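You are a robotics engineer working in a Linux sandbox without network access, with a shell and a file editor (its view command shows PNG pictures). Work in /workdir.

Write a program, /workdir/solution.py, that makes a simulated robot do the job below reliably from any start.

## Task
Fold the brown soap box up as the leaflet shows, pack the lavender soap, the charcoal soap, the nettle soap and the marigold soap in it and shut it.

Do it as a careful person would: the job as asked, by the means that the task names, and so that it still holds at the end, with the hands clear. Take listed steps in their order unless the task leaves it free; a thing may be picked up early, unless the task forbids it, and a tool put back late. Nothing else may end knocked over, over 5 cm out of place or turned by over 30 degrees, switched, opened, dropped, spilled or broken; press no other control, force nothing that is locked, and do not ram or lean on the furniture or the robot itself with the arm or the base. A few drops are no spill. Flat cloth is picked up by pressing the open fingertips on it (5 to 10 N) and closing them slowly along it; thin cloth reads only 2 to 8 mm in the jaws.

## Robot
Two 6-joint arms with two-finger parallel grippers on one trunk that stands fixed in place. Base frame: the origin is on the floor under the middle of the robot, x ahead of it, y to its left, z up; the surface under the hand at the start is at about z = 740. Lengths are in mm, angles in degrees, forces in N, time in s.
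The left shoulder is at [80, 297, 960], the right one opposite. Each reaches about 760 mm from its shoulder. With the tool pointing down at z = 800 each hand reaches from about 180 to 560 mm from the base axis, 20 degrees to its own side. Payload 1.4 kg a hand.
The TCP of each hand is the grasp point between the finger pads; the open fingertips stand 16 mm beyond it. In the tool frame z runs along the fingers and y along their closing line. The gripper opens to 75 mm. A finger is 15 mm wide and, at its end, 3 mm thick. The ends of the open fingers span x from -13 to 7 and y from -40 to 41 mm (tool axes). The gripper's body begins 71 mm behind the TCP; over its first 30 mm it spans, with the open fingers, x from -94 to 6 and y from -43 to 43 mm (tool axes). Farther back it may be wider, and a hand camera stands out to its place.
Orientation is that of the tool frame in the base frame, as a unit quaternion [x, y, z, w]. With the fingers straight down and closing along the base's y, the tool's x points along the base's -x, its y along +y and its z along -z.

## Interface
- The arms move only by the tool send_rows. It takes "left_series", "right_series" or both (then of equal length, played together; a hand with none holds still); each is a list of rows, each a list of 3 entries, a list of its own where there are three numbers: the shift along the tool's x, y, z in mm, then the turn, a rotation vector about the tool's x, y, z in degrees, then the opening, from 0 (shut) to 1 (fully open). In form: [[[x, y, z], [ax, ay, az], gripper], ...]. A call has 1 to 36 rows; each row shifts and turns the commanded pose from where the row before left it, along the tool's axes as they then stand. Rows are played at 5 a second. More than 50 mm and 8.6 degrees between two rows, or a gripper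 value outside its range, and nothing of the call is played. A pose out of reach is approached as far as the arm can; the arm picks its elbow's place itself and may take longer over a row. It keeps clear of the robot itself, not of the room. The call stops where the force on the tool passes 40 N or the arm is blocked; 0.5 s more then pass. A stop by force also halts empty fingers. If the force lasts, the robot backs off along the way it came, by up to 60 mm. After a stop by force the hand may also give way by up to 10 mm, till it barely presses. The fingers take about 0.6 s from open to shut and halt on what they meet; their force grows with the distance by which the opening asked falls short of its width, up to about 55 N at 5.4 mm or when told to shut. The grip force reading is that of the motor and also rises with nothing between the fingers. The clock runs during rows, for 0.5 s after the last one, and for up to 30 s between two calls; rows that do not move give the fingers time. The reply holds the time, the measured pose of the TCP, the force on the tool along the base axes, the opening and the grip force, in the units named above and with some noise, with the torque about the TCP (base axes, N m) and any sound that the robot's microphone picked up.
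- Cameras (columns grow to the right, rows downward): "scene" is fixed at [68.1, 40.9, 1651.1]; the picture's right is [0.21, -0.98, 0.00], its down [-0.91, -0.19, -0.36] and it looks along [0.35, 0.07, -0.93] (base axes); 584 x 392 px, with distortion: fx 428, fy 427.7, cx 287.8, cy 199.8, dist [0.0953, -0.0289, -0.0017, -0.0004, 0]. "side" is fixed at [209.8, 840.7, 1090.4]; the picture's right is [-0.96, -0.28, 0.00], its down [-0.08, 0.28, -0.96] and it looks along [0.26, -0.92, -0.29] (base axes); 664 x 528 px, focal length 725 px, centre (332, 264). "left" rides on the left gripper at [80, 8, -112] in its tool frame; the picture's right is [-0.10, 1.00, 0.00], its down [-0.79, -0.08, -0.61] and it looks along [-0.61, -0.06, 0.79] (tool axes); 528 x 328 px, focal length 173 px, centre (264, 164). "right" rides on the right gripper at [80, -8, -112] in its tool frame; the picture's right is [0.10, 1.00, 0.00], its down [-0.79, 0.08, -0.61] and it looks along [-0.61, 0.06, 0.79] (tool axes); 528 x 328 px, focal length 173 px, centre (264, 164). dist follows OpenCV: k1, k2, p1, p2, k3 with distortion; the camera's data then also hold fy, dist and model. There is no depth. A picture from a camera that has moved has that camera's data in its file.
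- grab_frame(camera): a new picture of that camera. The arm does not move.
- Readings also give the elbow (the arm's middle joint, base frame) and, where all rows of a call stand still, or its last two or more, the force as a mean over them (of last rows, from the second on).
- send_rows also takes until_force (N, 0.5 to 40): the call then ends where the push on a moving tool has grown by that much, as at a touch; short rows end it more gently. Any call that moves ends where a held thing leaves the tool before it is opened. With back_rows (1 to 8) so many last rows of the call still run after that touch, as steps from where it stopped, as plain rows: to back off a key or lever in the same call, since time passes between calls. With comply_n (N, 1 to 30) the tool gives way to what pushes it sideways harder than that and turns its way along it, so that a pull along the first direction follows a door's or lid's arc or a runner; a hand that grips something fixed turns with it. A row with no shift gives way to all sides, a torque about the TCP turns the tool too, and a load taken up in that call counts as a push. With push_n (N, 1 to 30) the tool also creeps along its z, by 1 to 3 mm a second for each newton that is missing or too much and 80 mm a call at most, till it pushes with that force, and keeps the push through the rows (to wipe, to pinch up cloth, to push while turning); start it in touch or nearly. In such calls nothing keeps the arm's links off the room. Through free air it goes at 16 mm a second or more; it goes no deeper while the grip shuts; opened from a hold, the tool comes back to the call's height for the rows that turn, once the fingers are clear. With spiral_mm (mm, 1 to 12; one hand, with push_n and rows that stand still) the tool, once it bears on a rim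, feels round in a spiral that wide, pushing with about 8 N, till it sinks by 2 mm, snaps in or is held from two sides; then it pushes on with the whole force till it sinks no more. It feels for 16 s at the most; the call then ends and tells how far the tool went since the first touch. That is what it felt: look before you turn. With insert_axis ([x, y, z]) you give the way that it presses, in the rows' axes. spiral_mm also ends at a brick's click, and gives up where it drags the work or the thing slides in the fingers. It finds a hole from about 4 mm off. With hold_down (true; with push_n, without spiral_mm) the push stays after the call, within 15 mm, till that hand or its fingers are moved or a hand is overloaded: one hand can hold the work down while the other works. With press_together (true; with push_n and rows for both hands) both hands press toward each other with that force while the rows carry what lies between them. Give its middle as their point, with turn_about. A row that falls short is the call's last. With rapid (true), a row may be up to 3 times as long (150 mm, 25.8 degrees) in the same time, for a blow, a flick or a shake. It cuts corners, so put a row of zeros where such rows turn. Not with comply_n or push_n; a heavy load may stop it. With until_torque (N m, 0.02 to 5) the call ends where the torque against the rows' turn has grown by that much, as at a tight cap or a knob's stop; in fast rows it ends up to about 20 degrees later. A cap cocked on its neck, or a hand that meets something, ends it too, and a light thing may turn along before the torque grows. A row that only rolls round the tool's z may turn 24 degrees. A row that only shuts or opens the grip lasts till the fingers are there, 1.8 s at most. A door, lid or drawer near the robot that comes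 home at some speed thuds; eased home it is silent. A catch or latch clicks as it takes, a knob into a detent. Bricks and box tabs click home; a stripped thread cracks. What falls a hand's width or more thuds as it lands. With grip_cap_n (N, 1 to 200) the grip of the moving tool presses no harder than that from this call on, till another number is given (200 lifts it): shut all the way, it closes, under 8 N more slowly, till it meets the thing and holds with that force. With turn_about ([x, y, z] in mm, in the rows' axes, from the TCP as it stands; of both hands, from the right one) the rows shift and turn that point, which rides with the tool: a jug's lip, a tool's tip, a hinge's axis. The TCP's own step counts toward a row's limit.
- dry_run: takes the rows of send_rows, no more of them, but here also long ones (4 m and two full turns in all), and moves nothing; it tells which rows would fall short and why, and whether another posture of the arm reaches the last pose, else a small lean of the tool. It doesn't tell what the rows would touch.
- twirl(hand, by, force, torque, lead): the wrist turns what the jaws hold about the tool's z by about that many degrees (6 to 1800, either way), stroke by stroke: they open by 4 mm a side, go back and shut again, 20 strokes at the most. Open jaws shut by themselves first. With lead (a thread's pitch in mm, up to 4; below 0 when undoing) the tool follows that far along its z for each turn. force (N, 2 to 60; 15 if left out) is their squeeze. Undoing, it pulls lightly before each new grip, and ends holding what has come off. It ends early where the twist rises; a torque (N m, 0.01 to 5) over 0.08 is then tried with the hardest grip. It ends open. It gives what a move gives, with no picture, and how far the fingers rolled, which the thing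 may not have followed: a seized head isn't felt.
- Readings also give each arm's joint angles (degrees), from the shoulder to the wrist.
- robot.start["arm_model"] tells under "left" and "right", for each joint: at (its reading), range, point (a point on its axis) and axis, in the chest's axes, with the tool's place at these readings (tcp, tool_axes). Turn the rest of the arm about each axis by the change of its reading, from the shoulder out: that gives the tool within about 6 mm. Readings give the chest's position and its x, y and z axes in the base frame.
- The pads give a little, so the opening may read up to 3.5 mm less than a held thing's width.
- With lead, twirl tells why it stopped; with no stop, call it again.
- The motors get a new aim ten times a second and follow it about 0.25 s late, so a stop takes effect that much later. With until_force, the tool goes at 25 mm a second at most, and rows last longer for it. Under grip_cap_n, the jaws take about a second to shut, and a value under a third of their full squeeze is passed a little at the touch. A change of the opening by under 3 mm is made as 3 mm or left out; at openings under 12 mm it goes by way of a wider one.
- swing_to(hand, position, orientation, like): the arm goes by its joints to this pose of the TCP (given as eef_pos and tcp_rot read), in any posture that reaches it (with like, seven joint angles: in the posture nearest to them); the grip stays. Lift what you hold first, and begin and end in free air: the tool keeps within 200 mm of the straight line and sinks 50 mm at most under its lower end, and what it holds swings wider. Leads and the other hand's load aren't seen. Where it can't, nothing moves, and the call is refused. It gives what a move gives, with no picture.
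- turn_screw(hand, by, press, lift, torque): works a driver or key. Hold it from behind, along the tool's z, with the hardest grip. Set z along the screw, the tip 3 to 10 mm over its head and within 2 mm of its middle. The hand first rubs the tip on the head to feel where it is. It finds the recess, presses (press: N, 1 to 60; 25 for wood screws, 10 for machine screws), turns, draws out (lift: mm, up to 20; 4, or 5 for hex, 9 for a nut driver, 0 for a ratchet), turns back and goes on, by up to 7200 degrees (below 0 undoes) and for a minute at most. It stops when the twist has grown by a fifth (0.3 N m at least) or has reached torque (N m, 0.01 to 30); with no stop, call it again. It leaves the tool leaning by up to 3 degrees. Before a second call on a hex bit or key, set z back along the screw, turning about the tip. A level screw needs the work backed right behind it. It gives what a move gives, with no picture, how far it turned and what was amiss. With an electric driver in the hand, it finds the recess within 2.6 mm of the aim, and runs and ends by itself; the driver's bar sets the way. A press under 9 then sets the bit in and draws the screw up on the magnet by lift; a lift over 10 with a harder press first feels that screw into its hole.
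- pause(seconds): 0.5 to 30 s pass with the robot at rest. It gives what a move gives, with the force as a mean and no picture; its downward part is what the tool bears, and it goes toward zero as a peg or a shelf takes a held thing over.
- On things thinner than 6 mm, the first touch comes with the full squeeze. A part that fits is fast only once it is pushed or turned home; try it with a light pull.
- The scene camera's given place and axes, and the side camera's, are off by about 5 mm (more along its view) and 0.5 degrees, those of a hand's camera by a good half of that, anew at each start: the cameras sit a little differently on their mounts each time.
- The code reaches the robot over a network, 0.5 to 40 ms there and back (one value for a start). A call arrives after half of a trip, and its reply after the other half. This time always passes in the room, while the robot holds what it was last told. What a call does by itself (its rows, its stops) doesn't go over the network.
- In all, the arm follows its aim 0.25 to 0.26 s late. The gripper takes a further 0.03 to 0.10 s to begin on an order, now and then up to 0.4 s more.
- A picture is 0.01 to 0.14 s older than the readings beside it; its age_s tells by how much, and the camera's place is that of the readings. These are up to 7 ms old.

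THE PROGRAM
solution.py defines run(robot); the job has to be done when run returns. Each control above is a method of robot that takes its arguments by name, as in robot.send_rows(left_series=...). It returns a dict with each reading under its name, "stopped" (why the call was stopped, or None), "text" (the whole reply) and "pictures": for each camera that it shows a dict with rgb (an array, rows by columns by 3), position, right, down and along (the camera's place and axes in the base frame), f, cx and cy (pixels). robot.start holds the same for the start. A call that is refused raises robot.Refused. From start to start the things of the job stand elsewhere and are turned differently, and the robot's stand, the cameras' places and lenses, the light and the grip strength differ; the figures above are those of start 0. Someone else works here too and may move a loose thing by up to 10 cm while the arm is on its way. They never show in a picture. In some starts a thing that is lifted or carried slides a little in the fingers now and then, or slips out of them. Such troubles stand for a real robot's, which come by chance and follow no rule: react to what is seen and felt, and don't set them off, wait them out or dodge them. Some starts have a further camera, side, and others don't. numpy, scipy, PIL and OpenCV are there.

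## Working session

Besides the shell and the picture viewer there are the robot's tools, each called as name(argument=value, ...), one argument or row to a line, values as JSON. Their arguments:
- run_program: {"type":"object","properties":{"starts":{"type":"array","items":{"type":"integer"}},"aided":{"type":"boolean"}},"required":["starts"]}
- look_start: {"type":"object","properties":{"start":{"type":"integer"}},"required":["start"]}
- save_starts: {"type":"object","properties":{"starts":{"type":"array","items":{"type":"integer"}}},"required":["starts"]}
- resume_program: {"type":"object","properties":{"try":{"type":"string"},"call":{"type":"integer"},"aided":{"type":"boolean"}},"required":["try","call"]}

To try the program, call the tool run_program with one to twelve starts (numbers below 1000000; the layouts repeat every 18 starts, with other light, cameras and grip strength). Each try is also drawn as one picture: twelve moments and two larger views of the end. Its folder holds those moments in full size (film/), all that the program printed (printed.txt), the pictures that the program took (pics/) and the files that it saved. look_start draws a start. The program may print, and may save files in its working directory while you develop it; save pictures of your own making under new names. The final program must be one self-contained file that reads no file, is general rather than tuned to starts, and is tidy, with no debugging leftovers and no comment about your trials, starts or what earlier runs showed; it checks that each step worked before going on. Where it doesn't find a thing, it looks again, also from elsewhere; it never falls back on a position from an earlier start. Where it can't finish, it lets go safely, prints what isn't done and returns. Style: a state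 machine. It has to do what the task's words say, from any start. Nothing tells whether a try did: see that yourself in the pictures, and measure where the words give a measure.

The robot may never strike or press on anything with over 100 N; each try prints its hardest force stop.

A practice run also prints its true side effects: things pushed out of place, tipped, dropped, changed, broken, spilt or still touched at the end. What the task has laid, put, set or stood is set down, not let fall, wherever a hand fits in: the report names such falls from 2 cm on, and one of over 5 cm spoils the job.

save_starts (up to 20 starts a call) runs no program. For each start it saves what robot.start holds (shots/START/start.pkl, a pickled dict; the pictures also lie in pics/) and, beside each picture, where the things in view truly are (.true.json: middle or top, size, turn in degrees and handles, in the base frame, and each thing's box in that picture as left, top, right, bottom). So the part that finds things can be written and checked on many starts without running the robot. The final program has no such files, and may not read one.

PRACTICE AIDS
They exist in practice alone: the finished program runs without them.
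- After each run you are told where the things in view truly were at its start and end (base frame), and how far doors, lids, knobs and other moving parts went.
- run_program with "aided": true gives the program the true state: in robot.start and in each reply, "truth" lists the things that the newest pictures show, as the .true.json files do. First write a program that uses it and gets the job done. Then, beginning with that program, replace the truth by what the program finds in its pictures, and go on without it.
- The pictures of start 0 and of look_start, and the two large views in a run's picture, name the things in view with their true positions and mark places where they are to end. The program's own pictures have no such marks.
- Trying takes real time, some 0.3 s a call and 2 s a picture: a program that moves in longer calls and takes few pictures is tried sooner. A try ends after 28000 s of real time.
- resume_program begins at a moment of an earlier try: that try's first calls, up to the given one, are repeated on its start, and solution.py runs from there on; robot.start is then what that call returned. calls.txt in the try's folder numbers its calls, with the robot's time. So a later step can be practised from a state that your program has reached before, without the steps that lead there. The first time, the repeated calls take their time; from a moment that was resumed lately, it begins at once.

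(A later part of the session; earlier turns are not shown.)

```bash
cd /workdir; cat src/j_main.py src/h_soap.py
```

```text
# ---------------------------------------------------------------- the states
# Each state looks at what is known, does one thing about it and comes round again to check that,
# or names the next state.

def locate_soaps(rig):
    """Finds all four soaps: from above, and where that does not show them, with the hand cameras."""
    views = [rig.overview()]
    found = find_soaps(rig, views, FLAT)
    for x, y in ((None, None), (400, 230), (470, 120), (330, 120)):
        for arm in rig.arms:
            if len(found) < len(SOAP_NAMES):
                if x:
                    rig.swing({arm: [Aim((x, y * arm.side, TABLE + 190), orient(-25 * arm.side, 35), OPENING)]})
                    rig.rest()
                views += [rig.look(arm), rig.overview()]
                found = {**find_soaps(rig, views[-2:], FLAT), **found}
                rig.park(arm)
    if len(found) < len(SOAP_NAMES):
        found = {**find_soaps(rig, views, ON_EDGE), **found}
    if len(found) < len(SOAP_NAMES):
        raise Trouble("not all soaps are to be seen")
    rig.soaps = found


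def on_station(rig, x):
    """Whether the box stands at x on its lane; if not, takes it there."""
    box = rig.box
    overreaching = lid_rise(box) < 6 and box.outline()[:, 0].max() > rig.room[1] + 10
    if (abs(box.pose - (x, rig.lane, 0)) < (16, 22, 6)).all() and not overreaching:
        return True
    shift_box(rig, x)
    rig.inspect()
    return False


def surveying(rig):
    survey(rig)
    locate_soaps(rig)
    rig.table |= raster([soap.outline(20) for soap in rig.soaps.values()])
    rig.lane = choose_lane(rig)
    return clearing


def clearing(rig):
    for soap in in_the_way(rig, rig.lane):
        put_aside(rig, soap)
        locate_soaps(rig)
        return clearing
    rig.inspect()
    return turning


def turning(rig):
    if abs(rig.box.heading) <= SKEW:
        return raising_sides
    turn_blank(rig)
    rig.inspect()
    return turning


def raising_sides(rig):
    for arm in rig.arms:
        if rig.box.folds[arm.name + " side"] < 76:
            raise_side(rig, arm)
            rig.inspect()
            return raising_sides
    return folding_back_ears


def folding_back_ears(rig):
    for arm in rig.arms:
        if rig.box.folds[arm.name + " back ear"] < 78:
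            if on_station(rig, stations(rig)[0]):
                fold_ear(rig, arm, 1)
                rig.inspect()
            return folding_back_ears
    return easing_back


def easing_back(rig):
    if lid_rise(rig.box) > 26:
        return folding_front_ears
    if lid_rise(rig.box) > 6:
        raise_back(rig)
        rig.inspect()
    elif on_station(rig, stations(rig)[0]):
        tip_tray(rig)
        rig.inspect()
        if lid_rise(rig.box) < 6:
            rig.room = rig.room[0], max(rig.box.outline()[:, 0].max() - 15, rig.room[0] + 443)
    return easing_back


def folding_front_ears(rig):
    for arm in rig.arms:
        if rig.box.folds[arm.name + " front ear"] < 72:
            if on_station(rig, stations(rig)[1]):
                fold_ear(rig, arm, -1)
                rig.inspect()
            return folding_front_ears
    return raising_front


def raising_front(rig):
    if not on_station(rig, stations(rig)[1]):
        return raising_front
    if sum(front_folds(rig.box)) < 38:
        pry_front(rig)
        rig.inspect()
    if sum(front_folds(rig.box)) < 25:
        return raising_front
    knead_front(rig)
    rig.inspect()
    return rolling_front


def rolling_front(rig):
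    if front_is_locked(rig.box):
        return seating_front
    front, bend = front_folds(rig.box)
    if front < 29 or bend < 22:
        return raising_front
    if on_station(rig, stations(rig)[1]):
        roll_front(rig)
        rig.inspect()
    return rolling_front


def seating_front(rig):
    seat_front(rig)
    rig.inspect()
    if not front_is_locked(rig.box):
        return rolling_front
    tray = [name for name in PANELS if name.split()[-1] in ("front", "top", "inner", "side", "ear")]
    rig.box.folds.update(dict.fromkeys(tray, 89.5))
    rig.box.fixed.update(tray)
    return packing


def packing(rig):
    if not on_station(rig, stations(rig)[2]):
        return packing
    locate_soaps(rig)
    loose = [rig.soaps[name] for name in SOAP_NAMES if not is_packed(rig, rig.soaps[name])]
    if not loose:
        return folding_flap
    pack_soap(rig, loose[0])
    rig.inspect()
    return packing


def folding_flap(rig):
    if rig.box.folds["flap"] > 42:
        return folding_wings
    if on_station(rig, stations(rig)[2]):
        fold_flap(rig)
        rig.inspect()
    return folding_flap


def folding_wings(rig):
    for arm in rig.arms:
        if rig.box.folds[arm.name + " wing"] < 40:
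            if on_station(rig, stations(rig)[2]):
                fold_wing(rig, arm)
                rig.inspect()
            return folding_wings
    return lowering_lid


def lowering_lid(rig):
    if lid_slope(rig.box) < 40:
        return tucking
    if on_station(rig, stations(rig)[2]):
        lower_lid(rig)
        rig.inspect()
    return lowering_lid


def tucking(rig):
    slope, inside = lid_slope(rig.box), on_flap(rig.box)[0] > -70 and lid_slope(rig.box) < 13
    if slope > 40:
        return lowering_lid
    if not is_covered(rig):
        rig.box.folds.update({"back": 42, "lid": 35, "left wing": 58, "right wing": 58})
        rig.unsure = LID_LOOSE
    elif inside and slope < 3:
        return None
    elif inside:
        press_lid(rig)
    elif slope < 18:
        lift_lid(rig)
    else:
        tuck_flap(rig)
    rig.inspect()
    return tucking


STATES = (surveying, clearing, turning, raising_sides, folding_back_ears, easing_back, folding_front_ears,
          raising_front, rolling_front, seating_front, packing, folding_flap, folding_wings, lowering_lid, tucking)
PATIENCE = 18  # how often a state may come round


def title(state):
    return state.__name__.replace("_", " ")


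def recover(rig):
    """After a step has gone wrong: lets go, and looks at what has become of the box."""
    for _ in range(3):
        try:
            rig.let_go()
            if rig.lane is not None:
                rig.inspect()
            return
        except (Trouble, ValueError, rig.robot.Refused) as trouble:
            print("Trouble while letting go:", trouble)


def run(robot):
    """Every state, and every recovery, ends with the hands empty and clear of the box."""
    rig, state, visits = Rig(robot), surveying, dict.fromkeys(STATES, 0)
    while state:
        visits[state] += 1
        if visits[state] > PATIENCE:
            print("Not done:", ", ".join(title(later) for later in STATES[STATES.index(state):]))
            return
        print("%4.0f s: %s" % (rig.reply["t"], title(state)))
        try:
            state = state(rig)
        except (Trouble, ValueError, robot.Refused) as trouble:
            print("Trouble:", trouble)
            recover(rig)
    print("The box is folded, packed and shut.")


# ---------------------------------------------------------------- carrying the soaps

SLOTS = [(36, 43), (36, -43), (-24, 43), (-24, -43)]  # u and v; the soaps lie crosswise
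GRASP, CARRY = 13.0, 54.0  # the fingertips under a held soap's top, and its underside over the table on its way
HOVER = 75.0  # from so far above its grasp the hand looks at a soap


def grasp(soap, turn, pitch, height=0.0, gap=None, force=(0, 0, 0)):
    return Aim(soap.at((0, 0, soap.size[2] - GRASP + height)), orient(soap.heading + turn, pitch), gap, force=force)


def cramped(free, soap, turn):
    """Whether an open finger would come down on something beside a soap that lies on the table."""
    fingers = Soap(soap.name, soap.x, soap.y, soap.heading + turn, size=(16, 80, 0))
    return not soap.floor and (raster([fingers.outline()]) & ~free).sum() > 2


def handy(arm, soap, turn, pitch):
    """Whether the hand gets round the soap so, clear of the joints' stops and of the robot's own front."""
    for height in (0, CARRY):
        aim = grasp(soap, turn, pitch, height)
        q = arm.joints(aim.tcp, aim.R)
        if slack(q) < 7.5 or q[2] < ELBOW_BEND + 1 or not arm.clear(q):
            return False
    return True


def plan_carry(rig, soap, goals, turns):
    """The handiest arm, goal, turns of the hand against the soap at both ends, and pitch; or None."""
    plans, free = [], vacant(rig, soap)
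    turns = [(turn, awkward) for turn, awkward in turns if not cramped(free, soap, turn)]
    for arm in rig.arms:
        far = np.hypot(*(vec(soap.x, soap.y) - shoulder(arm.side)[:2])) / 10
        plans += [(far + awkward + pitch, arm, turn, pitch) for turn, awkward in turns
                  for pitch in (0, 6, 12, 18, 24, 30, 36, 41, 45) if handy(arm, soap, turn, pitch)]
    best = np.inf, None
    for cost, arm, turn, pitch in sorted(plans, key=lambda plan: plan[0]):
        ends = ((cost + 7 * rank, goal, turn + flip) for rank, goal in enumerate(goals) for flip in (0, 180))
        end = next((end for end in ends if end[0] < best[0] and handy(arm, *end[1:], pitch)), None)
        if end and rig.allows(arm, grasp(soap, turn, pitch, HOVER + 8, OPENING), grasp(soap, turn, pitch)):
            best = end[0], (arm, end[1], turn, end[2], pitch)
    return best[1]


def pick_soap(rig, arm, soap, turn, pitch):
    """Takes the soap from just above it."""
    lengthwise = abs(sin(turn)) > 0.7
    width = soap.size[0] if lengthwise else soap.size[1]
    span = width if lengthwise else width / abs(cos(turn))
    rig.move(arm, grasp(soap, turn, pitch, 28, min(OPENING, span + (10 if soap.floor else 23))))
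    rig.settle(arm, within=1.2)
    rig.trace({arm: [grasp(soap, turn, pitch, 12), grasp(soap, turn, pitch)]}, 4)
    if arm.point(vec(0, 0, TIP))[2] > arm.aim.place[2] + 7:
        raise Trouble("a finger landed on the %s soap" % soap.name)
    rig.grip(0, arm, grip_cap_n=25)
    if not width - 5 < arm.width < span + 3.5:
        raise Trouble("the %s soap is not in the fingers" % soap.name)
    rig.laden = arm
    rig.move(arm, grasp(soap, turn, pitch, CARRY, 0))


def bring_soap(rig, arm, start, goal, turn, pitch):
    """Carries the held soap round the lid and lowers it; tells whether it came down all the way."""
    box, over = rig.box, grasp(goal, turn, pitch, CARRY)
    middle = arm.aim.toward(over, 0.5)
    by_joints = forward(arm.side, (arm.target(arm.aim) + arm.target(over)) / 2)[1]
    if np.trace(by_joints.T @ middle.R) < 1:  # the wrist's stop bars the short way round
        middle.R = yaw(180) @ middle.R
    (u0, v0, _), (u1, v1, _) = (box.local((soap.x, soap.y, 0)) for soap in (start, goal))
    if max(u0, u1) > 60 and min(abs(v0), abs(v1)) < 100:
        middle.place = box.at((min(u0, u1), 185 * np.sign(max(v0, v1, key=abs)), over.place[2] - TABLE))
    rig.move(arm, middle, over, step=25)
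    rig.settle(arm, within=1.2)
    rig.trace({arm: [grasp(goal, turn, pitch, 30), grasp(goal, turn, pitch, 14),
                     grasp(goal, turn, pitch, force=-2 * UP)]}, 3)
    return arm.point(vec(0, 0, TIP))[2] < arm.aim.place[2] + 9


def carry_soap(rig, soap, plan):
    """Looks at the soap from just above and, if it still lies as it was seen, moves it as planned."""
    arm, goal, turn, last, pitch = plan
    rig.swing({arm: [grasp(soap, turn, pitch, HOVER, OPENING)]})
    rig.rest()
    seen = fit_soap(rig, rig.look(arm), soap)
    if seen and seen.size == ON_EDGE and (goal.floor or not seen.floor):
        rig.park(arm)
        return put_aside(rig, seen) if seen.floor else shove_soap(rig, seen)
    if not seen or np.hypot(seen.x - soap.x, seen.y - soap.y) > 22 or abs(seen.heading - soap.heading) > 14:
        return rig.park(arm)
    goal.size = seen.size
    pick_soap(rig, arm, seen, turn, pitch)
    if not bring_soap(rig, arm, seen, goal, last, pitch):
        rig.move(arm, grasp(goal, last, pitch, CARRY))
        bring_soap(rig, arm, goal, seen, turn, pitch)
        if not goal.floor:
            rig.table &= ~raster([goal.outline(-10)])
    rig.laden = None
    rig.grip(min(OPENING, arm.width + 9), arm, grip_cap_n=200)
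    rig.lift(arm, height=110)
    rig.park(arm)


def shove_soap(rig, soap):
    """With the shut fingertips, tips a soap on edge over, or draws a flat one a little toward a handier place."""
    arm, free = rig.nearer(soap.y), vacant(rig, soap)
    facing = bearing(*(vec(soap.x, soap.y) - shoulder(arm.side)[:2]))
    if soap.size == ON_EDGE:
        angles, stroke = (90, -90), ((-30, 38, 0), (16, 38, 0))
    else:
        angles, stroke = range(0, 360, 15), ((10, 24, 0), (10, 24, 6), (80, 24, 6))

    def cost(way):
        ends = [soap.outline(6) + ahead * way for ahead in (35, 70)]
        return 3 * (raster(ends) & ~free).sum() + np.hypot(*(ends[1].mean(0)[:2] - (400, 220 * arm.side)))

    way = min((yaw(soap.heading + angle)[:, 0] for angle in angles), key=cost)
    for turn in (0, 60, -60, 90, -90):
        aims = [Aim(soap.at((0, 0, z)) + ahead * way, orient(facing + turn), 0, force=force * (0.6 * way - UP))
                for ahead, z, force in stroke]
        above = aims[0].shifted(50 * UP, 0)
        if rig.allows(arm, above, *aims):
            rig.swing({arm: [above]})
            rig.settle(arm)
            rig.move(arm, *aims, step=10)
            rig.lift(arm)
            return rig.park(arm)
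    raise Trouble("the %s soap cannot be reached" % soap.name)


def put_aside(rig, soap):
    """Takes a soap in whatever way it can be had and sets it down lengthwise on a free, handy spot."""
    sides = (False,) if "front" in rig.box.fixed else (False, True)
    goals = [Soap(soap.name, x, y, 0.0)
             for across in sides for x, y in free_spots(rig, soap, rig.lane, across)[:320:16]]
    turns = [(turn + flip, awkward) for flip in (0, 180)
             for turn, awkward in ((0, 0), (15, 20), (-15, 20), (90, 28), (28, 40), (-28, 40))]
    plan = plan_carry(rig, soap, goals, turns)
    if plan:
        carry_soap(rig, soap, plan)
    else:
        shove_soap(rig, soap)


def slot(rig, name, u, v):
    return Soap(name, *rig.box.at((u, v, 0))[:2], rig.box.heading + 90, CARD)


def is_packed(rig, soap):
    """Whether the soap lies flat in a slot, clear of the wings and the flap that are to come down."""
    corners = rig.box.local(soap.outline())
    return (soap.size == FLAT and corners[:, 0].min() > -59 and abs(corners[:, 1]).max() < 83.5
            and any((abs(corners.mean(0)[:2] - place) < (8, 9)).all() for place in SLOTS)
            and abs(wrap(soap.heading - rig.box.heading - 90, 180)) < 12)


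def pack_soap(rig, soap):
    """Puts the soap in a free slot, or first somewhere handier."""
    others = raster([other.outline() for other in rig.soaps.values() if other is not soap])
    slots = [slot(rig, soap.name, *place) for place in SLOTS]
    free = [goal for goal in slots if not (others & raster([goal.outline(-4)])).any()]
    side = np.sign(rig.box.local((soap.x, soap.y, 0))[1])
    free.sort(key=lambda goal: np.sign(rig.box.local((goal.x, goal.y, 0))[1]) != side)
    plan = plan_carry(rig, soap, free, [(0, 0), (180, 0)])
    if plan:
        carry_soap(rig, soap, plan)
    else:
        put_aside(rig, soap)
```

```bash
cd /workdir; cat src/b_arm.py src/e_rig.py
```

```text
# ---------------------------------------------------------------- arms

OPENING = 75.0
TIP = 16.0
ELBOW_BEND = 50.0  # with a straighter elbow the force readings are poor
MOST_LEAD = 86.0  # a command that leads the tool by more counts as blocked
LIMB_RADIUS = 62.0
SHELF = 148.0  # x of the robot's own front
HAND_HULL = np.array([(0, 41, 16), (0, -41, 16), (6, 62, -60), (6, -62, -60), (-94, 43, -71), (-94, -43, -71),
                      (100, 0, -112)], float)


class Aim:
    """A waypoint: where a point of the tool is to be, how the tool is turned, and what it exerts there."""

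    def __init__(self, place, R, gap=None, point=(0, 0, TIP), force=(0, 0, 0)):
        self.place, self.R, self.gap = np.array(place, float), R, gap
        self.point, self.force = np.array(point, float), np.array(force, float)
        self.trim = np.zeros(6)

    @property
    def tcp(self):
        return self.place - self.R @ self.point

    def toward(self, other, t):
        here = self.tcp + self.R @ other.point
        aim = Aim(here + (other.place - here) * t, self.R @ rot(unrot(self.R.T @ other.R) * t), other.gap,
                  other.point, self.force + (other.force - self.force) * t)
        return aim.trimmed(self.trim + (other.trim - self.trim) * t)

    def trimmed(self, trim):
        """The same waypoint with the joints' commands offset."""
        aim = Aim(self.place, self.R, self.gap, self.point, self.force)
        aim.trim = trim
        return aim

    def shifted(self, by, gap=None, force=(0, 0, 0)):
        return Aim(self.place + by, self.R, gap, self.point, force)


class Arm:
    """One arm. Poses are true ones: the errors of the readings are taken out."""

    def __init__(self, name, reply):
        self.name = name
        self.side = 1 if name == "left" else -1
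        self.joint_error = np.zeros(6)
        self.base_error = np.zeros(3)
        self.read(reply)
        self.gap = OPENING
        self.sent = self.motor_pose
        self.trail = []  # the commanded poses of the last call
        self.aim = Aim(*self.pose, point=(0, 0, 0))
        picture = reply["pictures"][name]
        p, R = self.motor_pose
        self.eye = R.T @ (np.array(picture["position"]) - p), R.T @ camera_axes(picture)
        self.eye_shift = np.zeros(3)
        self.eye_turn = np.zeros(3)

    def read(self, reply):
        self.motor_pose = (np.array(reply[self.name + "_eef_pos"], float),
                           Rotation.from_quat(reply[self.name + "_tcp_rot"]).as_matrix())
        self.width = reply[self.name + "_width"]
        self.force = np.array(reply[self.name + "_force"], float)

    def true(self, motor_pose):
        p, R = forward(self.side, inverse(self.side, *motor_pose) + self.joint_error)
        return p + self.base_error, R

    def joints(self, p, R):
        return inverse(self.side, p - self.base_error, R) - self.joint_error

    @property
    def pose(self):
        return self.true(self.motor_pose)

    def target(self, aim):
        """Joint angles for a waypoint; far from the shoulder the tool leans, as little as will do."""
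        out = aim.place - shoulder(self.side)
        axis = np.cross(out, UP) / np.hypot(out[0], out[1])

        def leaning(lean):
            R = rot(axis * lean) @ aim.R
            q = self.joints(aim.place - R @ aim.point, R)
            return q, q[3] < JOINT_HIGH[3] - 7 and q[2] > ELBOW_BEND

        low = next((lean for lean in range(0, 70, 4) if leaning(lean)[1]), 70) - 4
        if low < 0:
            return leaning(0)[0]
        for step in (2, 1, 0.5, 0.25, 0.125):
            low += step * (not leaning(low + step)[1])
        return leaning(low + 0.125)[0]

    def command(self, aim):
        q = self.target(aim)
        if not aim.force.any():
            return q + aim.trim
        ahead = lead(self.side, q, aim.point, aim.force)
        far = np.linalg.norm(forward(self.side, q + ahead)[0] - forward(self.side, q)[0])
        return q + ahead * min(1.0, MOST_LEAD / far) + aim.trim

    def point(self, on_tool):
        p, R = self.pose
        return p + R @ on_tool

    def corrected(self, limit):
        """The trim that takes up what the arm lags behind its aim, worth a push of limit N at the most."""
        aim = self.aim
        trim = aim.trim + self.target(aim) - inverse(self.side, *self.motor_pose)
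        return trim * min(1.0, limit / (np.abs(trim / vec(0.4, 0.4, 0.3, 1.3, 1.0, 0.5)).max() + 1e-9))

    def miss(self):
        return np.linalg.norm(self.point(self.aim.point) - self.aim.place)

    def clear(self, q):
        """Whether the hand keeps off the robot's own front with these joint angles."""
        p, R = forward(self.side, q)
        hull = p + HAND_HULL @ R.T
        return ((hull[:, 0] > SHELF + 27) | (hull[:, 2] > 852)).all()

    def stride(self, joints, step, turn):
        """The number of rows that a run of joint angles needs."""
        poses = [forward(self.side, q) for q in joints]
        load = max(max(np.linalg.norm(b[0] - a[0]) / step, np.linalg.norm(unrot(a[1].T @ b[1])) / turn)
                   for a, b in zip(poses, poses[1:]))
        return max(1, int(np.ceil(load * (len(poses) - 1))))

    def rows(self, way, step=40.0, turn=8.0):
        """Rows along straight lines through the waypoints."""
        rows, gap = [], self.gap
        for aim in way:
            gap = gap if aim.gap is None else aim.gap
            count = self.stride([self.command(self.aim.toward(aim, t)) for t in np.linspace(0, 1, 5)], step, turn)
            rows += [(self.command(self.aim.toward(aim, t)), gap) for t in np.arange(1, count + 1) / count]
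            self.aim = aim
        return rows

    def swing_rows(self, way):
        """Rows through the waypoints that move the joints evenly, for free air."""
        rows, q, gap = [], inverse(self.side, *self.sent), self.gap
        for aim in way:
            gap = gap if aim.gap is None else aim.gap
            end = np.clip(self.command(aim), JOINT_LOW + 1, JOINT_HIGH - 1)
            count = self.stride(np.linspace(q, end, 7), 45, 8)
            rows += [(joints, gap) for joints in np.linspace(q, end, count + 1)[1:]]
            q, self.aim = end, aim
        return rows

    def series(self, rows):
        """The rows as send_rows takes them; the arm notes them as sent."""
        series, self.trail = [], []
        for q, self.gap in rows:
            p, R = forward(self.side, np.clip(q, JOINT_LOW + 0.5, JOINT_HIGH - 0.5))
            p0, R0 = self.sent
            shift, spin = R0.T @ (p - p0), unrot(R0.T @ R)
            shift *= min(1.0, 49.5 / (np.linalg.norm(shift) + 1e-9))
            spin *= min(1.0, 8.5 / (np.linalg.norm(spin) + 1e-9))
            series.append([shift.tolist(), spin.tolist(), float(np.clip(self.gap / OPENING, 0, 1))])
            self.sent = p0 + R0 @ shift, R0 @ rot(spin)
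            self.trail.append(self.sent)
        return series

    def camera(self, picture):
        """True place and axes of the hand camera for one of its pictures."""
        R = camera_axes(picture) @ self.eye[1].T
        p, R = self.true((np.array(picture["position"]) - R @ self.eye[0], R))
        return p + R @ (self.eye[0] + self.eye_shift), R @ rot(self.eye_turn) @ self.eye[1]



# ---------------------------------------------------------------- the robot

class Rig:
    """Both arms, the cameras and what is known about the table."""

    def __init__(self, robot):
        self.robot = robot
        self.left, self.right = self.arms = [Arm(name, robot.start) for name in ("left", "right")]
        self.reply = robot.start
        self.clicks = 0
        self.laden = None  # the arm that holds a soap
        self.box = None
        self.unsure = {}  # the folds that have been worked on since the last look, with their ranges
        self.scene = None  # where the fixed camera truly is
        self.table = None  # a map of where nothing but the blank and the soaps lies
        self.edge = None  # x of the table's near edge
        self.room = None  # the range of x that the flat blank may take up
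        self.lane = None  # y of the line that the box is worked on
        self.soaps = {}
        self.tried = {}

    def other(self, arm):
        return self.right if arm is self.left else self.left

    def nearer(self, y):
        return self.left if y > 0 else self.right

    def limbs(self):
        """Points along both upper arms and forearms."""
        joints = [chain(arm.side, inverse(arm.side, *arm.motor_pose))[0] for arm in self.arms]
        return np.concatenate([np.linspace(places[i], places[i + 1], 12) for places in joints for i in (1, 2)])

    def tries(self, step):
        """How often a step has been begun before."""
        self.tried[step] = self.tried.get(step, -1) + 1
        return self.tried[step]

    def take(self, reply):
        self.reply = reply
        self.clicks += sum(line.count("click") for line in reply["text"].split("\n") if line.startswith("heard"))
        for arm in self.arms:
            arm.read(reply)

    def send(self, series, options):
        """One call. If it ends only since card sprang out of the fingers or the wrist lagged, it gives that row."""
        self.take(self.robot.send_rows(**{arm.name + "_series": rows for arm, rows in series.items()}, **options))
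        stopped, short = self.reply["stopped"], re.search(r"out of reach.*?row (\d+)", self.reply["text"])
        for arm in self.arms:
            if stopped:
                arm.sent = arm.motor_pose
            elif short and arm in series:
                arm.sent = arm.trail[min(int(short[1]), len(arm.trail)) - 1]
        if stopped and "left the tool" in stopped and not self.laden:
            return int(re.search(r"\d+", stopped)[0])
        if short and not stopped and re.search(r"short by [0-2] mm and [0-6] degree", self.reply["text"]):
            return int(short[1])
        if stopped or short:
            raise Trouble(stopped or "a pose is out of reach")
        return 0

    def allows(self, arm, *way):
        """Whether the robot finds that the arm can swing through the waypoints from where it is."""
        ghost = copy.copy(arm)
        series = ghost.series(ghost.swing_rows(way)[:36])
        return "every row is in reach" in self.robot.dry_run(**{arm.name + "_series": series})["text"]

    def play(self, plans, again=3, **options):
        """Plays rows for one arm or both; it is trouble if they do not all run."""
        count = max(len(rows) for rows in plans.values())
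        plans = {arm: rows + rows[-1:] * (count - len(rows)) for arm, rows in plans.items()}
        for first in range(0, count, 36):
            row = self.send({arm: arm.series(rows[first:first + 36]) for arm, rows in plans.items()}, options)
            if row and not again:
                raise Trouble("the move keeps being cut short")
            if row:
                left = {arm: plans[arm][first + row - 1:] if arm in plans else arm.rows([arm.aim]) for arm in self.arms}
                return self.play({arm: rows[:1] * 2 + rows for arm, rows in left.items()}, again - 1, **options)

    def move(self, arm, *way, step=20.0, turn=8.0, **options):
        self.play({arm: arm.rows(way, step, turn)}, **options)

    def together(self, way, step=20.0):
        """Moves both arms through the waypoints that way(arm) gives."""
        self.play({arm: arm.rows(way(arm), step) for arm in self.arms})

    def trace(self, ways, limit, step=15.0):
        """Goes through waypoints one call each, leaning on the soft joints by up to limit N."""
        for aims in zip(*ways.values()):
            self.play({arm: arm.rows([aim.trimmed(arm.corrected(limit))], step) for arm, aim in zip(ways, aims)})

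    def settle(self, *arms, within=2.0):
        """Takes up what the arms fall short of their aims in free air."""
        for _ in range(3):
            ways = {arm: [arm.aim] for arm in arms if arm.miss() > within}
            if ways:
                self.trace(ways, 4.0)

    def grip(self, gap, *arms, **options):
        """Opens or shuts the fingers and waits for them."""
        for arm in arms:
            arm.gap, arm.trail = gap, [arm.sent]
        if self.send(dict.fromkeys(arms, [[[0, 0, 0], [0, 0, 0], gap / OPENING]] * 2), options):
            self.play({arm: arm.rows([arm.aim]) * 3 for arm in self.arms})

    def pinch(self, *arms, **options):
        """Shuts the fingers on card."""
        self.grip(0, *arms, **options)
        if not all(0.7 < arm.width < 14 for arm in arms):
            raise Trouble("no card between the fingers")

    def swing(self, ways):
        self.play({arm: arm.swing_rows(way) for arm, way in ways.items()})

    def rest(self, seconds=0.5):
        self.take(self.robot.pause(seconds=seconds))

    def lift(self, *arms, height=130.0):
        """Eases off, rises straight up over the walls, and goes on up away from the other hand."""
        def way(arm):
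            z = arm.aim.place[2] - TABLE
            rises = (0, 0), (0, 10), (0, max(20, 58 - z)), (35 * arm.side, max(30, height - z))
            return [arm.aim.shifted(vec(0, aside, rise)) for aside, rise in rises]

        self.play({arm: arm.rows(way(arm), 25) for arm in arms})

    def aside(self, arm):
        return Aim((290, 330 * arm.side, 915), orient(0, 10), OPENING)

    def park(self, *arms):
        self.swing({arm: [self.aside(arm)] for arm in arms or self.arms})

    def nudge(self, steps, gaps, **options):
        """Shifts hands in the base frame from wherever their commands are, whatever comes of it."""
        series = {arm.name + "_series": [[(arm.motor_pose[1].T @ step).tolist(), [0, 0, 0], gaps[arm] / OPENING]
                                         for step in steps[arm]] for arm in steps}
        self.take(self.robot.send_rows(**series, **options))

    def relax(self):
        """Takes the commands back to where the hands are, so that they lean on nothing."""
        rows = {arm: arm.swing_rows([Aim(*arm.pose, point=(0, 0, 0))]) for arm in self.arms}
        try:
            self.play(rows, again=0)
        except Trouble:
            self.rest()

    def let_go(self):
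        """From wherever the hands are: opens them, gets them up and brings their commands back in step."""
        def height(arm):
            return arm.point(vec(0, 0, TIP))[2] - TABLE

        self.relax()
        arm, self.laden = self.laden, None
        if arm and arm.width > 20:
            self.nudge({arm: [-5 * UP] * int(np.clip(height(arm) / 5 - 1, 1, 30))}, {arm: 0}, until_force=7)
        gaps = {arm: min(OPENING, arm.width + 14 * (arm.width > 0.7)) for arm in self.arms}
        self.nudge(dict.fromkeys(self.arms, [0 * UP] * 2), gaps, grip_cap_n=200)
        for attempt in range(10):
            low = sorted((arm for arm in self.arms if height(arm) < 120), key=height, reverse=True)
            if not low:
                break
            movers = low[attempt // 3 % len(low):][:1] if attempt % 3 == 0 or attempt == 1 else self.arms
            gaps.update({arm: OPENING for arm in movers if attempt and gaps[arm] > 1})
            self.nudge({arm: [vec(0, arm.side * (2 if height(arm) < 48 else 12), 14 * (height(arm) < 170))] * 4
                        for arm in movers}, gaps)
        else:
            raise Trouble("a hand does not come free")
        for arm in sorted(self.arms, key=lambda arm: -arm.side * arm.pose[0][1]):
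            aim = self.aside(arm)
            p, R = forward(arm.side, arm.command(aim))
            self.take(self.robot.swing_to(hand=arm.name, position=p.tolist(),
                                          orientation=Rotation.from_matrix(R).as_quat().tolist()))
            if self.reply["stopped"]:
                raise Trouble(self.reply["stopped"])
            arm.sent, arm.aim, arm.gap = (p, R), aim, gaps[arm]

    def picture(self, name):
        return self.robot.grab_frame(camera=name)["pictures"][name]

    def look(self, arm):
        picture = self.picture(arm.name)
        return View(picture, arm.camera(picture))

    def overview(self):
        return View(self.picture("scene"), self.scene)

    def on_box(self, place, heading=0.0, pitch=0.0, roll=0.0, gap=None, point=(0, 0, TIP), force=(0, 0, 0)):
        """A waypoint given in the box frame."""
        box = self.box
        return Aim(box.at(place), orient(box.heading + heading, pitch, roll), gap, point, yaw(box.heading) @ force)

    def on_panel(self, name, folds, place, R, gap=None, force=(0, 0, 0)):
        """A waypoint given on a panel as it lies in the flat blank, with the box folded so."""
        turn, shift = self.box.frames(folds)[name]
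        return Aim(turn @ place + shift, turn @ R, gap, force=yaw(self.box.heading) @ force)

    def fingertip(self, arm):
        """Where the middle between the fingertips is in the box frame."""
        return self.box.local(arm.point(vec(0, 0, TIP)))

    def lookout(self, arm):
        box = self.box
        place = np.clip(box.x, 320, 430), np.clip(box.y, -90, 90) + 125 * arm.side, TABLE + 140
        return Aim(place, orient(-85 * arm.side, 28), OPENING)

    def inspect(self):
        """Looks at the box from both sides and learns its place and folds anew."""
        for _ in range(2):
            before = self.box.pose
            self.swing({arm: [self.lookout(arm)] for arm in self.arms})
            self.rest()
            views = [self.look(arm) for arm in self.arms]
            self.park()
            track(self.box, views + [self.overview()], self.unsure)
            if np.linalg.norm(self.box.pose - before) < 60:
                break
        self.unsure = {}
```

```bash
cd /workdir; cat src/a_geom.py src/f_setup.py; cat runs/100_start115/printed.txt | head -70
```

```text
"""Folds the brown soap box from its flat blank, packs the four soaps in it and shuts it.

The program is a state machine (see run at the end). Each state does one step, then looks at the box with
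both hand cameras and the fixed one, and fits a model of the folded card to the pictures to see what the
step has achieved. The arms' joints are soft, so a wanted force is exerted by leading the command.
Lengths are in mm, angles in degrees, forces in N.
"""
import copy
import re

import cv2
import numpy as np
from scipy.ndimage import map_coordinates
from scipy.optimize import least_squares
from scipy.spatial.transform import Rotation

TABLE = 740.0
UP = np.array([0.0, 0.0, 1.0])


class Trouble(Exception):
    """A step did not work."""


# ---------------------------------------------------------------- geometry

def vec(*values):
    return np.array(values, float)


def sin(degrees):
    return np.sin(np.radians(degrees))


def cos(degrees):
    return np.cos(np.radians(degrees))


def bearing(x, y):
    return np.degrees(np.arctan2(y, x))


def wrap(degrees, period=360.0):
    return (degrees + period / 2) % period - period / 2


def rot(degrees):
    """The matrix of a rotation vector."""
    return cv2.Rodrigues(np.radians(np.array(degrees, float)))[0]


def unrot(matrix):
    return Rotation.from_matrix(matrix).as_rotvec(degrees=True)


def yaw(degrees):
    return rot([0, 0, degrees])


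def orient(heading, pitch=0.0, roll=0.0):
    """Tool pointing down, its slanted side (-x) toward the heading.

    The fingertips lead along the heading by pitch, and to its left by roll.
    """
    return yaw(heading) @ rot([0, -pitch, 0]) @ rot([roll, 0, 0]) @ np.diag([-1.0, 1.0, -1.0])


UPPER_ARM, FOREARM, WRIST = 264.0, vec(-60, 0, 245), 74.0
HAND = vec(44, 0, 166.3)
JOINT_LOW = vec(-148, -88, 20, -88, 2, -118)
JOINT_HIGH = vec(173, 118, 175, 88, 178, 118)
JOINT_STIFFNESS = vec(78, 78, 78, 11, 11, 11)  # N m per radian


def shoulder(side):
    """side is 1 for the left arm and -1 for the right one."""
    return vec(60, 300 * side, 960)


def chain(side, q):
    """The joints' places and axes, and the tool's rotation."""
    R = yaw(-side * q[0])
    places, axes = [shoulder(side), shoulder(side) + R @ [20, 0, 0]], [-side * UP]
    for angle, link in zip(q[1:4], (UP * UPPER_ARM, FOREARM, UP * WRIST)):
        axes.append(R[:, 1])
        R = R @ rot([0, angle, 0])
        places.append(places[-1] + R @ link)
    axes.append(-side * R[:, 0])
    R = R @ rot([side * (90 - q[4]), 0, 0]) @ yaw(-side * q[5])
    return np.array(places + places[-1:]), np.array(axes + [-side * R[:, 2]]), R


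def forward(side, q):
    """Joint angles to the pose of the TCP."""
    places, _, R = chain(side, q)
    return places[-1] + R @ HAND, R


def lead(side, q, point, force):
    """How far the soft joints' command must lead for a point of the tool to exert a force."""
    places, axes, R = chain(side, q)
    levers = (places[-1] + R @ (HAND + point) - places) / 1000
    return np.degrees((np.cross(levers, force) * axes).sum(1) / JOINT_STIFFNESS)


def inverse(side, p, R):
    """Joint angles for a pose of the TCP; the elbow is straight where it is too far."""
    w = p - R @ HAND - shoulder(side)
    swing = bearing(w[0], w[1])
    Q = yaw(-swing) @ R
    z = Q[:, 2]
    dip = bearing(z[0], -z[2])
    out, up = np.hypot(w[0], w[1]) - 20 - WRIST * cos(dip), w[2] + WRIST * sin(dip)
    a, b = UPPER_ARM, np.linalg.norm(FOREARM)
    c = np.clip(np.hypot(out, up), 30, a + b - 1e-6)
    q2 = 90 - bearing(out, up) - np.degrees(np.arccos((a * a + c * c - b * b) / (2 * a * c)))
    q3 = 180 - np.degrees(np.arccos((a * a + b * b - c * c) / (2 * a * b))) + bearing(FOREARM[2], -FOREARM[0])
    x = vec(-sin(dip), 0, -cos(dip))
    spin = bearing(Q[:, 0] @ x, Q[:, 0] @ np.cross(z, x))
    lean = np.degrees(np.arcsin(np.clip(z[1], -1, 1)))
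    return vec(-side * swing, q2, q3, dip + 90 - q2 - q3, 90 + side * lean, -side * spin)


def slack(q):
    """Degrees left to the nearest joint stop."""
    return min((q - JOINT_LOW).min(), (JOINT_HIGH - q).min())



# ---------------------------------------------------------------- making ready

CELL = 5.0
XS, YS = np.arange(100, 800, CELL), np.arange(-520, 521, CELL)
SKEW = 11.5  # a blank that lies more askew is turned before it is folded


def survey(rig):
    """Finds the blank, and looks at it from several sides to learn the arms' errors."""
    rig.park()
    rig.scene = None
    scene = rig.overview()
    score, box = find_blank([scene])
    if score < 0.5:
        score, box = find_blank([scene] + [rig.look(arm) for arm in rig.arms])
    if score < 0.4:
        raise Trouble("the blank is not to be seen")
    rig.box = box
    middle = box.at([20, 0, 0])
    sightings, scenes = [], []
    for arm in rig.arms:
        aims = [Aim((np.clip(middle[0] + x, 340, 430), middle[1] * 0.7 + y * arm.side, TABLE + z),
                    orient(-heading * arm.side, pitch, -roll * arm.side), OPENING, (0, 0, 0))
                for x, y, z, heading, pitch, roll in ((0, 90, 170, 0, 15, 10), (30, 70, 110, 0, 20, 28),
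                                                      (0, 20, 110, 35, 5, -15), (-30, 110, 130, 50, 0, 0),
                                                      (-20, 60, 120, 90, 12, 0))]
        pictures = []
        for aim in aims + [rig.lookout(arm)]:
            rig.swing({arm: [aim]})
            rig.rest()
            pictures.append(rig.picture(arm.name))
        scenes.append((rig.picture("scene"), rig.limbs()))
        rig.park(arm)
        arm.eye_shift = find_eye_shift(arm, pictures)
        for picture in pictures:
            view = View(picture, arm.camera(picture))
            if place_camera(view, box, rough=True):
                sightings.append((arm, picture, (box.local(view.position), yaw(-box.heading) @ view.axes)))
    if min(sum(seer is arm for seer, _, _ in sightings) for arm in rig.arms) < 3:
        raise Trouble("the hand cameras did not make out the blank")
    if calibrate(rig.arms, box, sightings) > 2.5:
        raise Trouble("the pictures of the blank do not agree")
    scene = rig.overview()
    if place_camera(scene, box, rough=False):
        rig.scene = scene.position, scene.axes
    map_table(rig, scene, [(View(picture, rig.scene), limbs) for picture, limbs in scenes])


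def map_table(rig, scene, others):
    """Notes the table's near edge, where it is free of fixtures, and how far the flat blank may be slid."""
    box = rig.box
    covered = bare_table(scene) | (scene.plan(scene.cardness(), XS, YS, TABLE) > 0.5)
    rig.edge = XS[np.flatnonzero((covered[:, abs(YS) < 280].mean(1) < 0.4) & (XS < box.x)).max(initial=0)]
    bare = np.any([bare_table(*seen) for seen in [(scene, rig.limbs())] + others], 0)
    rig.table = (cv2.medianBlur(np.uint8(bare), 3) > 0) | raster([box.patch(-172, 295, 142)])
    rig.table[XS <= rig.edge] = False
    near = max(SHELF, rig.edge - 40)
    rig.room = near, max(box.outline()[BLANK[:, 0] > FLAP_U, 0].max() - 3, near + 455)


def bare_table(view, limbs=()):
    """Where the view shows the table's own colour, other than on the white arms."""
    bare = np.uint8((abs(view.warm) < 0.14) & (abs(view.green) < 0.07) & (view.grey > 0.5))
    for point in limbs:
        radius = LIMB_RADIUS * view.picture["f"] / view.local(point)[2]
        cv2.circle(bare, np.int32(view.project(point)).tolist(), int(radius), 0, -1)
    return view.plan(bare, XS, YS, TABLE) > 0.5


def stations(rig):
    """x of the box for its back ears, for its front, and for packing and shutting."""
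    return min(360, rig.room[1] - BLANK[:, 0].max()), max(395, rig.edge + 178), max(362, rig.edge + 85)


def turning_route(rig, lane):
    """Poses that turn the flat blank lengthwise within the room that there is."""
    box, x, route = rig.box, rig.box.x, []
    for t in np.linspace(0, 1, int(abs(box.heading) / 5) + 2)[1:]:
        ahead = Box(0, 0, box.heading * (1 - t)).outline()[:, 0]
        x = max(min(x, rig.room[1] - ahead.max()), rig.room[0] - ahead.min())
        route.append(Box(x, box.y + (lane - box.y) * t, box.heading * (1 - t)))
    return route


def raster(polygons):
    image = np.zeros((len(XS), len(YS)), np.uint8)
    for polygon in polygons:
        cells = (polygon[:, 1::-1] - [YS[0], XS[0]]) / CELL
        cv2.fillPoly(image, [np.int32(cells * 16)], 1, shift=4)
    return image > 0


def needed_table(rig, lane):
    """The part of the table that the box and the hands will sweep."""
    flat = [rig.box] + (turning_route(rig, lane) if abs(rig.box.heading) > SKEW else [])
    start, places = flat[-1], [Box(x, lane, 0) for x in stations(rig)]
    way = [Box(*(start.pose + (places[0].pose - start.pose) * t)) for t in np.linspace(0, 1, 6)]
    return raster([box.patch(-168, 290, 138) for box in flat[1:]] + [start.patch(-55, 65, 172)]
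                  + [box.patch(-168, 290, 128) for box in way + places]
                  + [box.patch(-130, 125, 145) for box in places] + [places[2].patch(130, 280, 175)])


def in_the_way(rig, lane):
    needed = needed_table(rig, lane)
    return [soap for soap in rig.soaps.values() if (needed & raster([soap.outline()])).any()]


def vacant(rig, soap):
    """The part of the table that is clear, but for this soap."""
    taken = [other.outline() for other in rig.soaps.values() if other.name != soap.name]
    return rig.table & ~raster(taken + [rig.box.patch(-END_U, END_U, SIDE_V)])


def free_spots(rig, soap, lane, across=False):
    """Places on the soap's side of the lane, or across it, to set the soap down lengthwise; the handiest first."""
    def roomy(taken, length, width):
        return cv2.dilate(np.uint8(taken), np.ones((int(length / CELL) | 1, int(width / CELL) | 1), np.uint8)) == 0

    free = roomy(~vacant(rig, soap), 100, 100) & roomy(needed_table(rig, lane), 86, 64)
    spots = [(x, y) for x, y in np.argwhere(free) * CELL + (XS[0], YS[0])
             if 270 < x < min(580, rig.room[1] - 30) and abs(y) < 350 and ((y > lane) != (soap.y > lane)) == across]
    return sorted(spots, key=lambda p: np.hypot(p[0] - soap.x, p[1] - soap.y) + max(0, abs(p[0] - 400) - 50) * 1.5)


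def choose_lane(rig):
    """A lane near the robot's middle, for which few soaps must be moved and those have room to go."""
    def cost(lane):
        moves = sum(1 + 2 * np.exp(-len(free_spots(rig, soap, lane)) / 30) for soap in in_the_way(rig, lane))
        return moves + abs(lane) / 45 + abs(lane - rig.box.y) / 300

    return min(np.arange(-70, 71, 10.0), key=cost)


def turn_blank(rig):
    """Drags the flat blank round by up to 30 degrees under a fingertip of each hand."""
    box, route = rig.box, turning_route(rig, rig.lane)[:6]
    spots = np.array([(u, v * side, CARD) for u, v in ((-139, 65), (-92, 110), (92, 110), (190, 101), (266, 55))
                      for side in (1, -1)])
    places = route[len(route) // 2].at(spots)
    spots = {arm: spots[np.argmax(np.minimum(arm.side * places[:, 1], 200) - 0.7 * abs(places[:, 0] - 400))]
             for arm in rig.arms}

    def aim(arm, pose, height=0, force=(0, 0, 0)):
        return Aim(pose.at(spots[arm]) + height * UP, orient(-45 * arm.side, 12), 0, force=force)

    def dragging(arm, start, end):
        way = end.at(spots[arm]) - start.at(spots[arm])
        return aim(arm, end, 0, 4 * way / max(np.linalg.norm(way), 5) - 7 * UP)

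    rig.swing({arm: [aim(arm, box, 60)] for arm in rig.arms})
    rig.together(lambda arm: [aim(arm, box, 12)])
    rig.settle(*rig.arms)
    rig.together(lambda arm: [aim(arm, box, 0, -7 * UP)], 8)
    rig.trace({arm: [dragging(arm, *step) for step in zip([box] + route, route)] for arm in rig.arms}, 4)
    rig.together(lambda arm: [aim(arm, route[-1], 0, -7 * UP)])
    box.x, box.y, box.heading = route[-1].pose
    rig.lift(*rig.arms)


def shift_box(rig, x):
    """Takes the box by a side wall and slides it to its lane, square to the robot."""
    box = rig.box
    arm = rig.nearer(box.y + rig.lane)
    height, pitch = (30, 15) if "front" in box.fixed else (16, 0)

    def aim(gap, rise=0):
        return rig.on_box((0, arm.side * SIDE_V, height + rise), 0, pitch, gap=gap)

    rig.swing({arm: [aim(40, 55)]})
    rig.move(arm, aim(40))
    rig.settle(arm)
    rig.pinch(arm)
    box.x, box.y, box.heading = x, rig.lane, 0.0
    rig.move(arm, aim(0), step=15, turn=4)
    rig.settle(arm, within=1.5)
    rig.grip(26, arm)
    rig.lift(arm)
   0 s: surveying
  40 s: clearing
  69 s: clearing
  95 s: clearing
 102 s: turning
 126 s: turning
 153 s: turning
Trouble: a pose is out of reach
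 183 s: turning
 205 s: turning
 205 s: raising sides
Trouble: stopped in row 9 (left hand): the force on the tool passed its limit at 40 N (the readings are from after the stop); the commanded pose is now the measured one
 242 s: raising sides
 295 s: raising sides
 349 s: raising sides
 349 s: folding back ears
 391 s: folding back ears
 433 s: folding back ears
 433 s: easing back
 463 s: easing back
 496 s: easing back
 496 s: folding front ears
 517 s: folding front ears
 550 s: folding front ears
 584 s: folding front ears
 584 s: raising front
 659 s: rolling front
 710 s: rolling front
 710 s: seating front
 738 s: packing
 757 s: packing
 792 s: packing
 827 s: packing
Trouble: the nettle soap cannot be reached
 839 s: packing
Trouble: the nettle soap cannot be reached
 851 s: packing
Trouble: the nettle soap cannot be reached
 864 s: packing
 894 s: packing
 927 s: packing
 961 s: packing
 961 s: folding flap
1003 s: folding flap
1003 s: folding wings
1050 s: folding wings
1092 s: folding wings
1092 s: lowering lid
1122 s: lowering lid
1122 s: tucking
1176 s: tucking
The box is folded, packed and shut.
```

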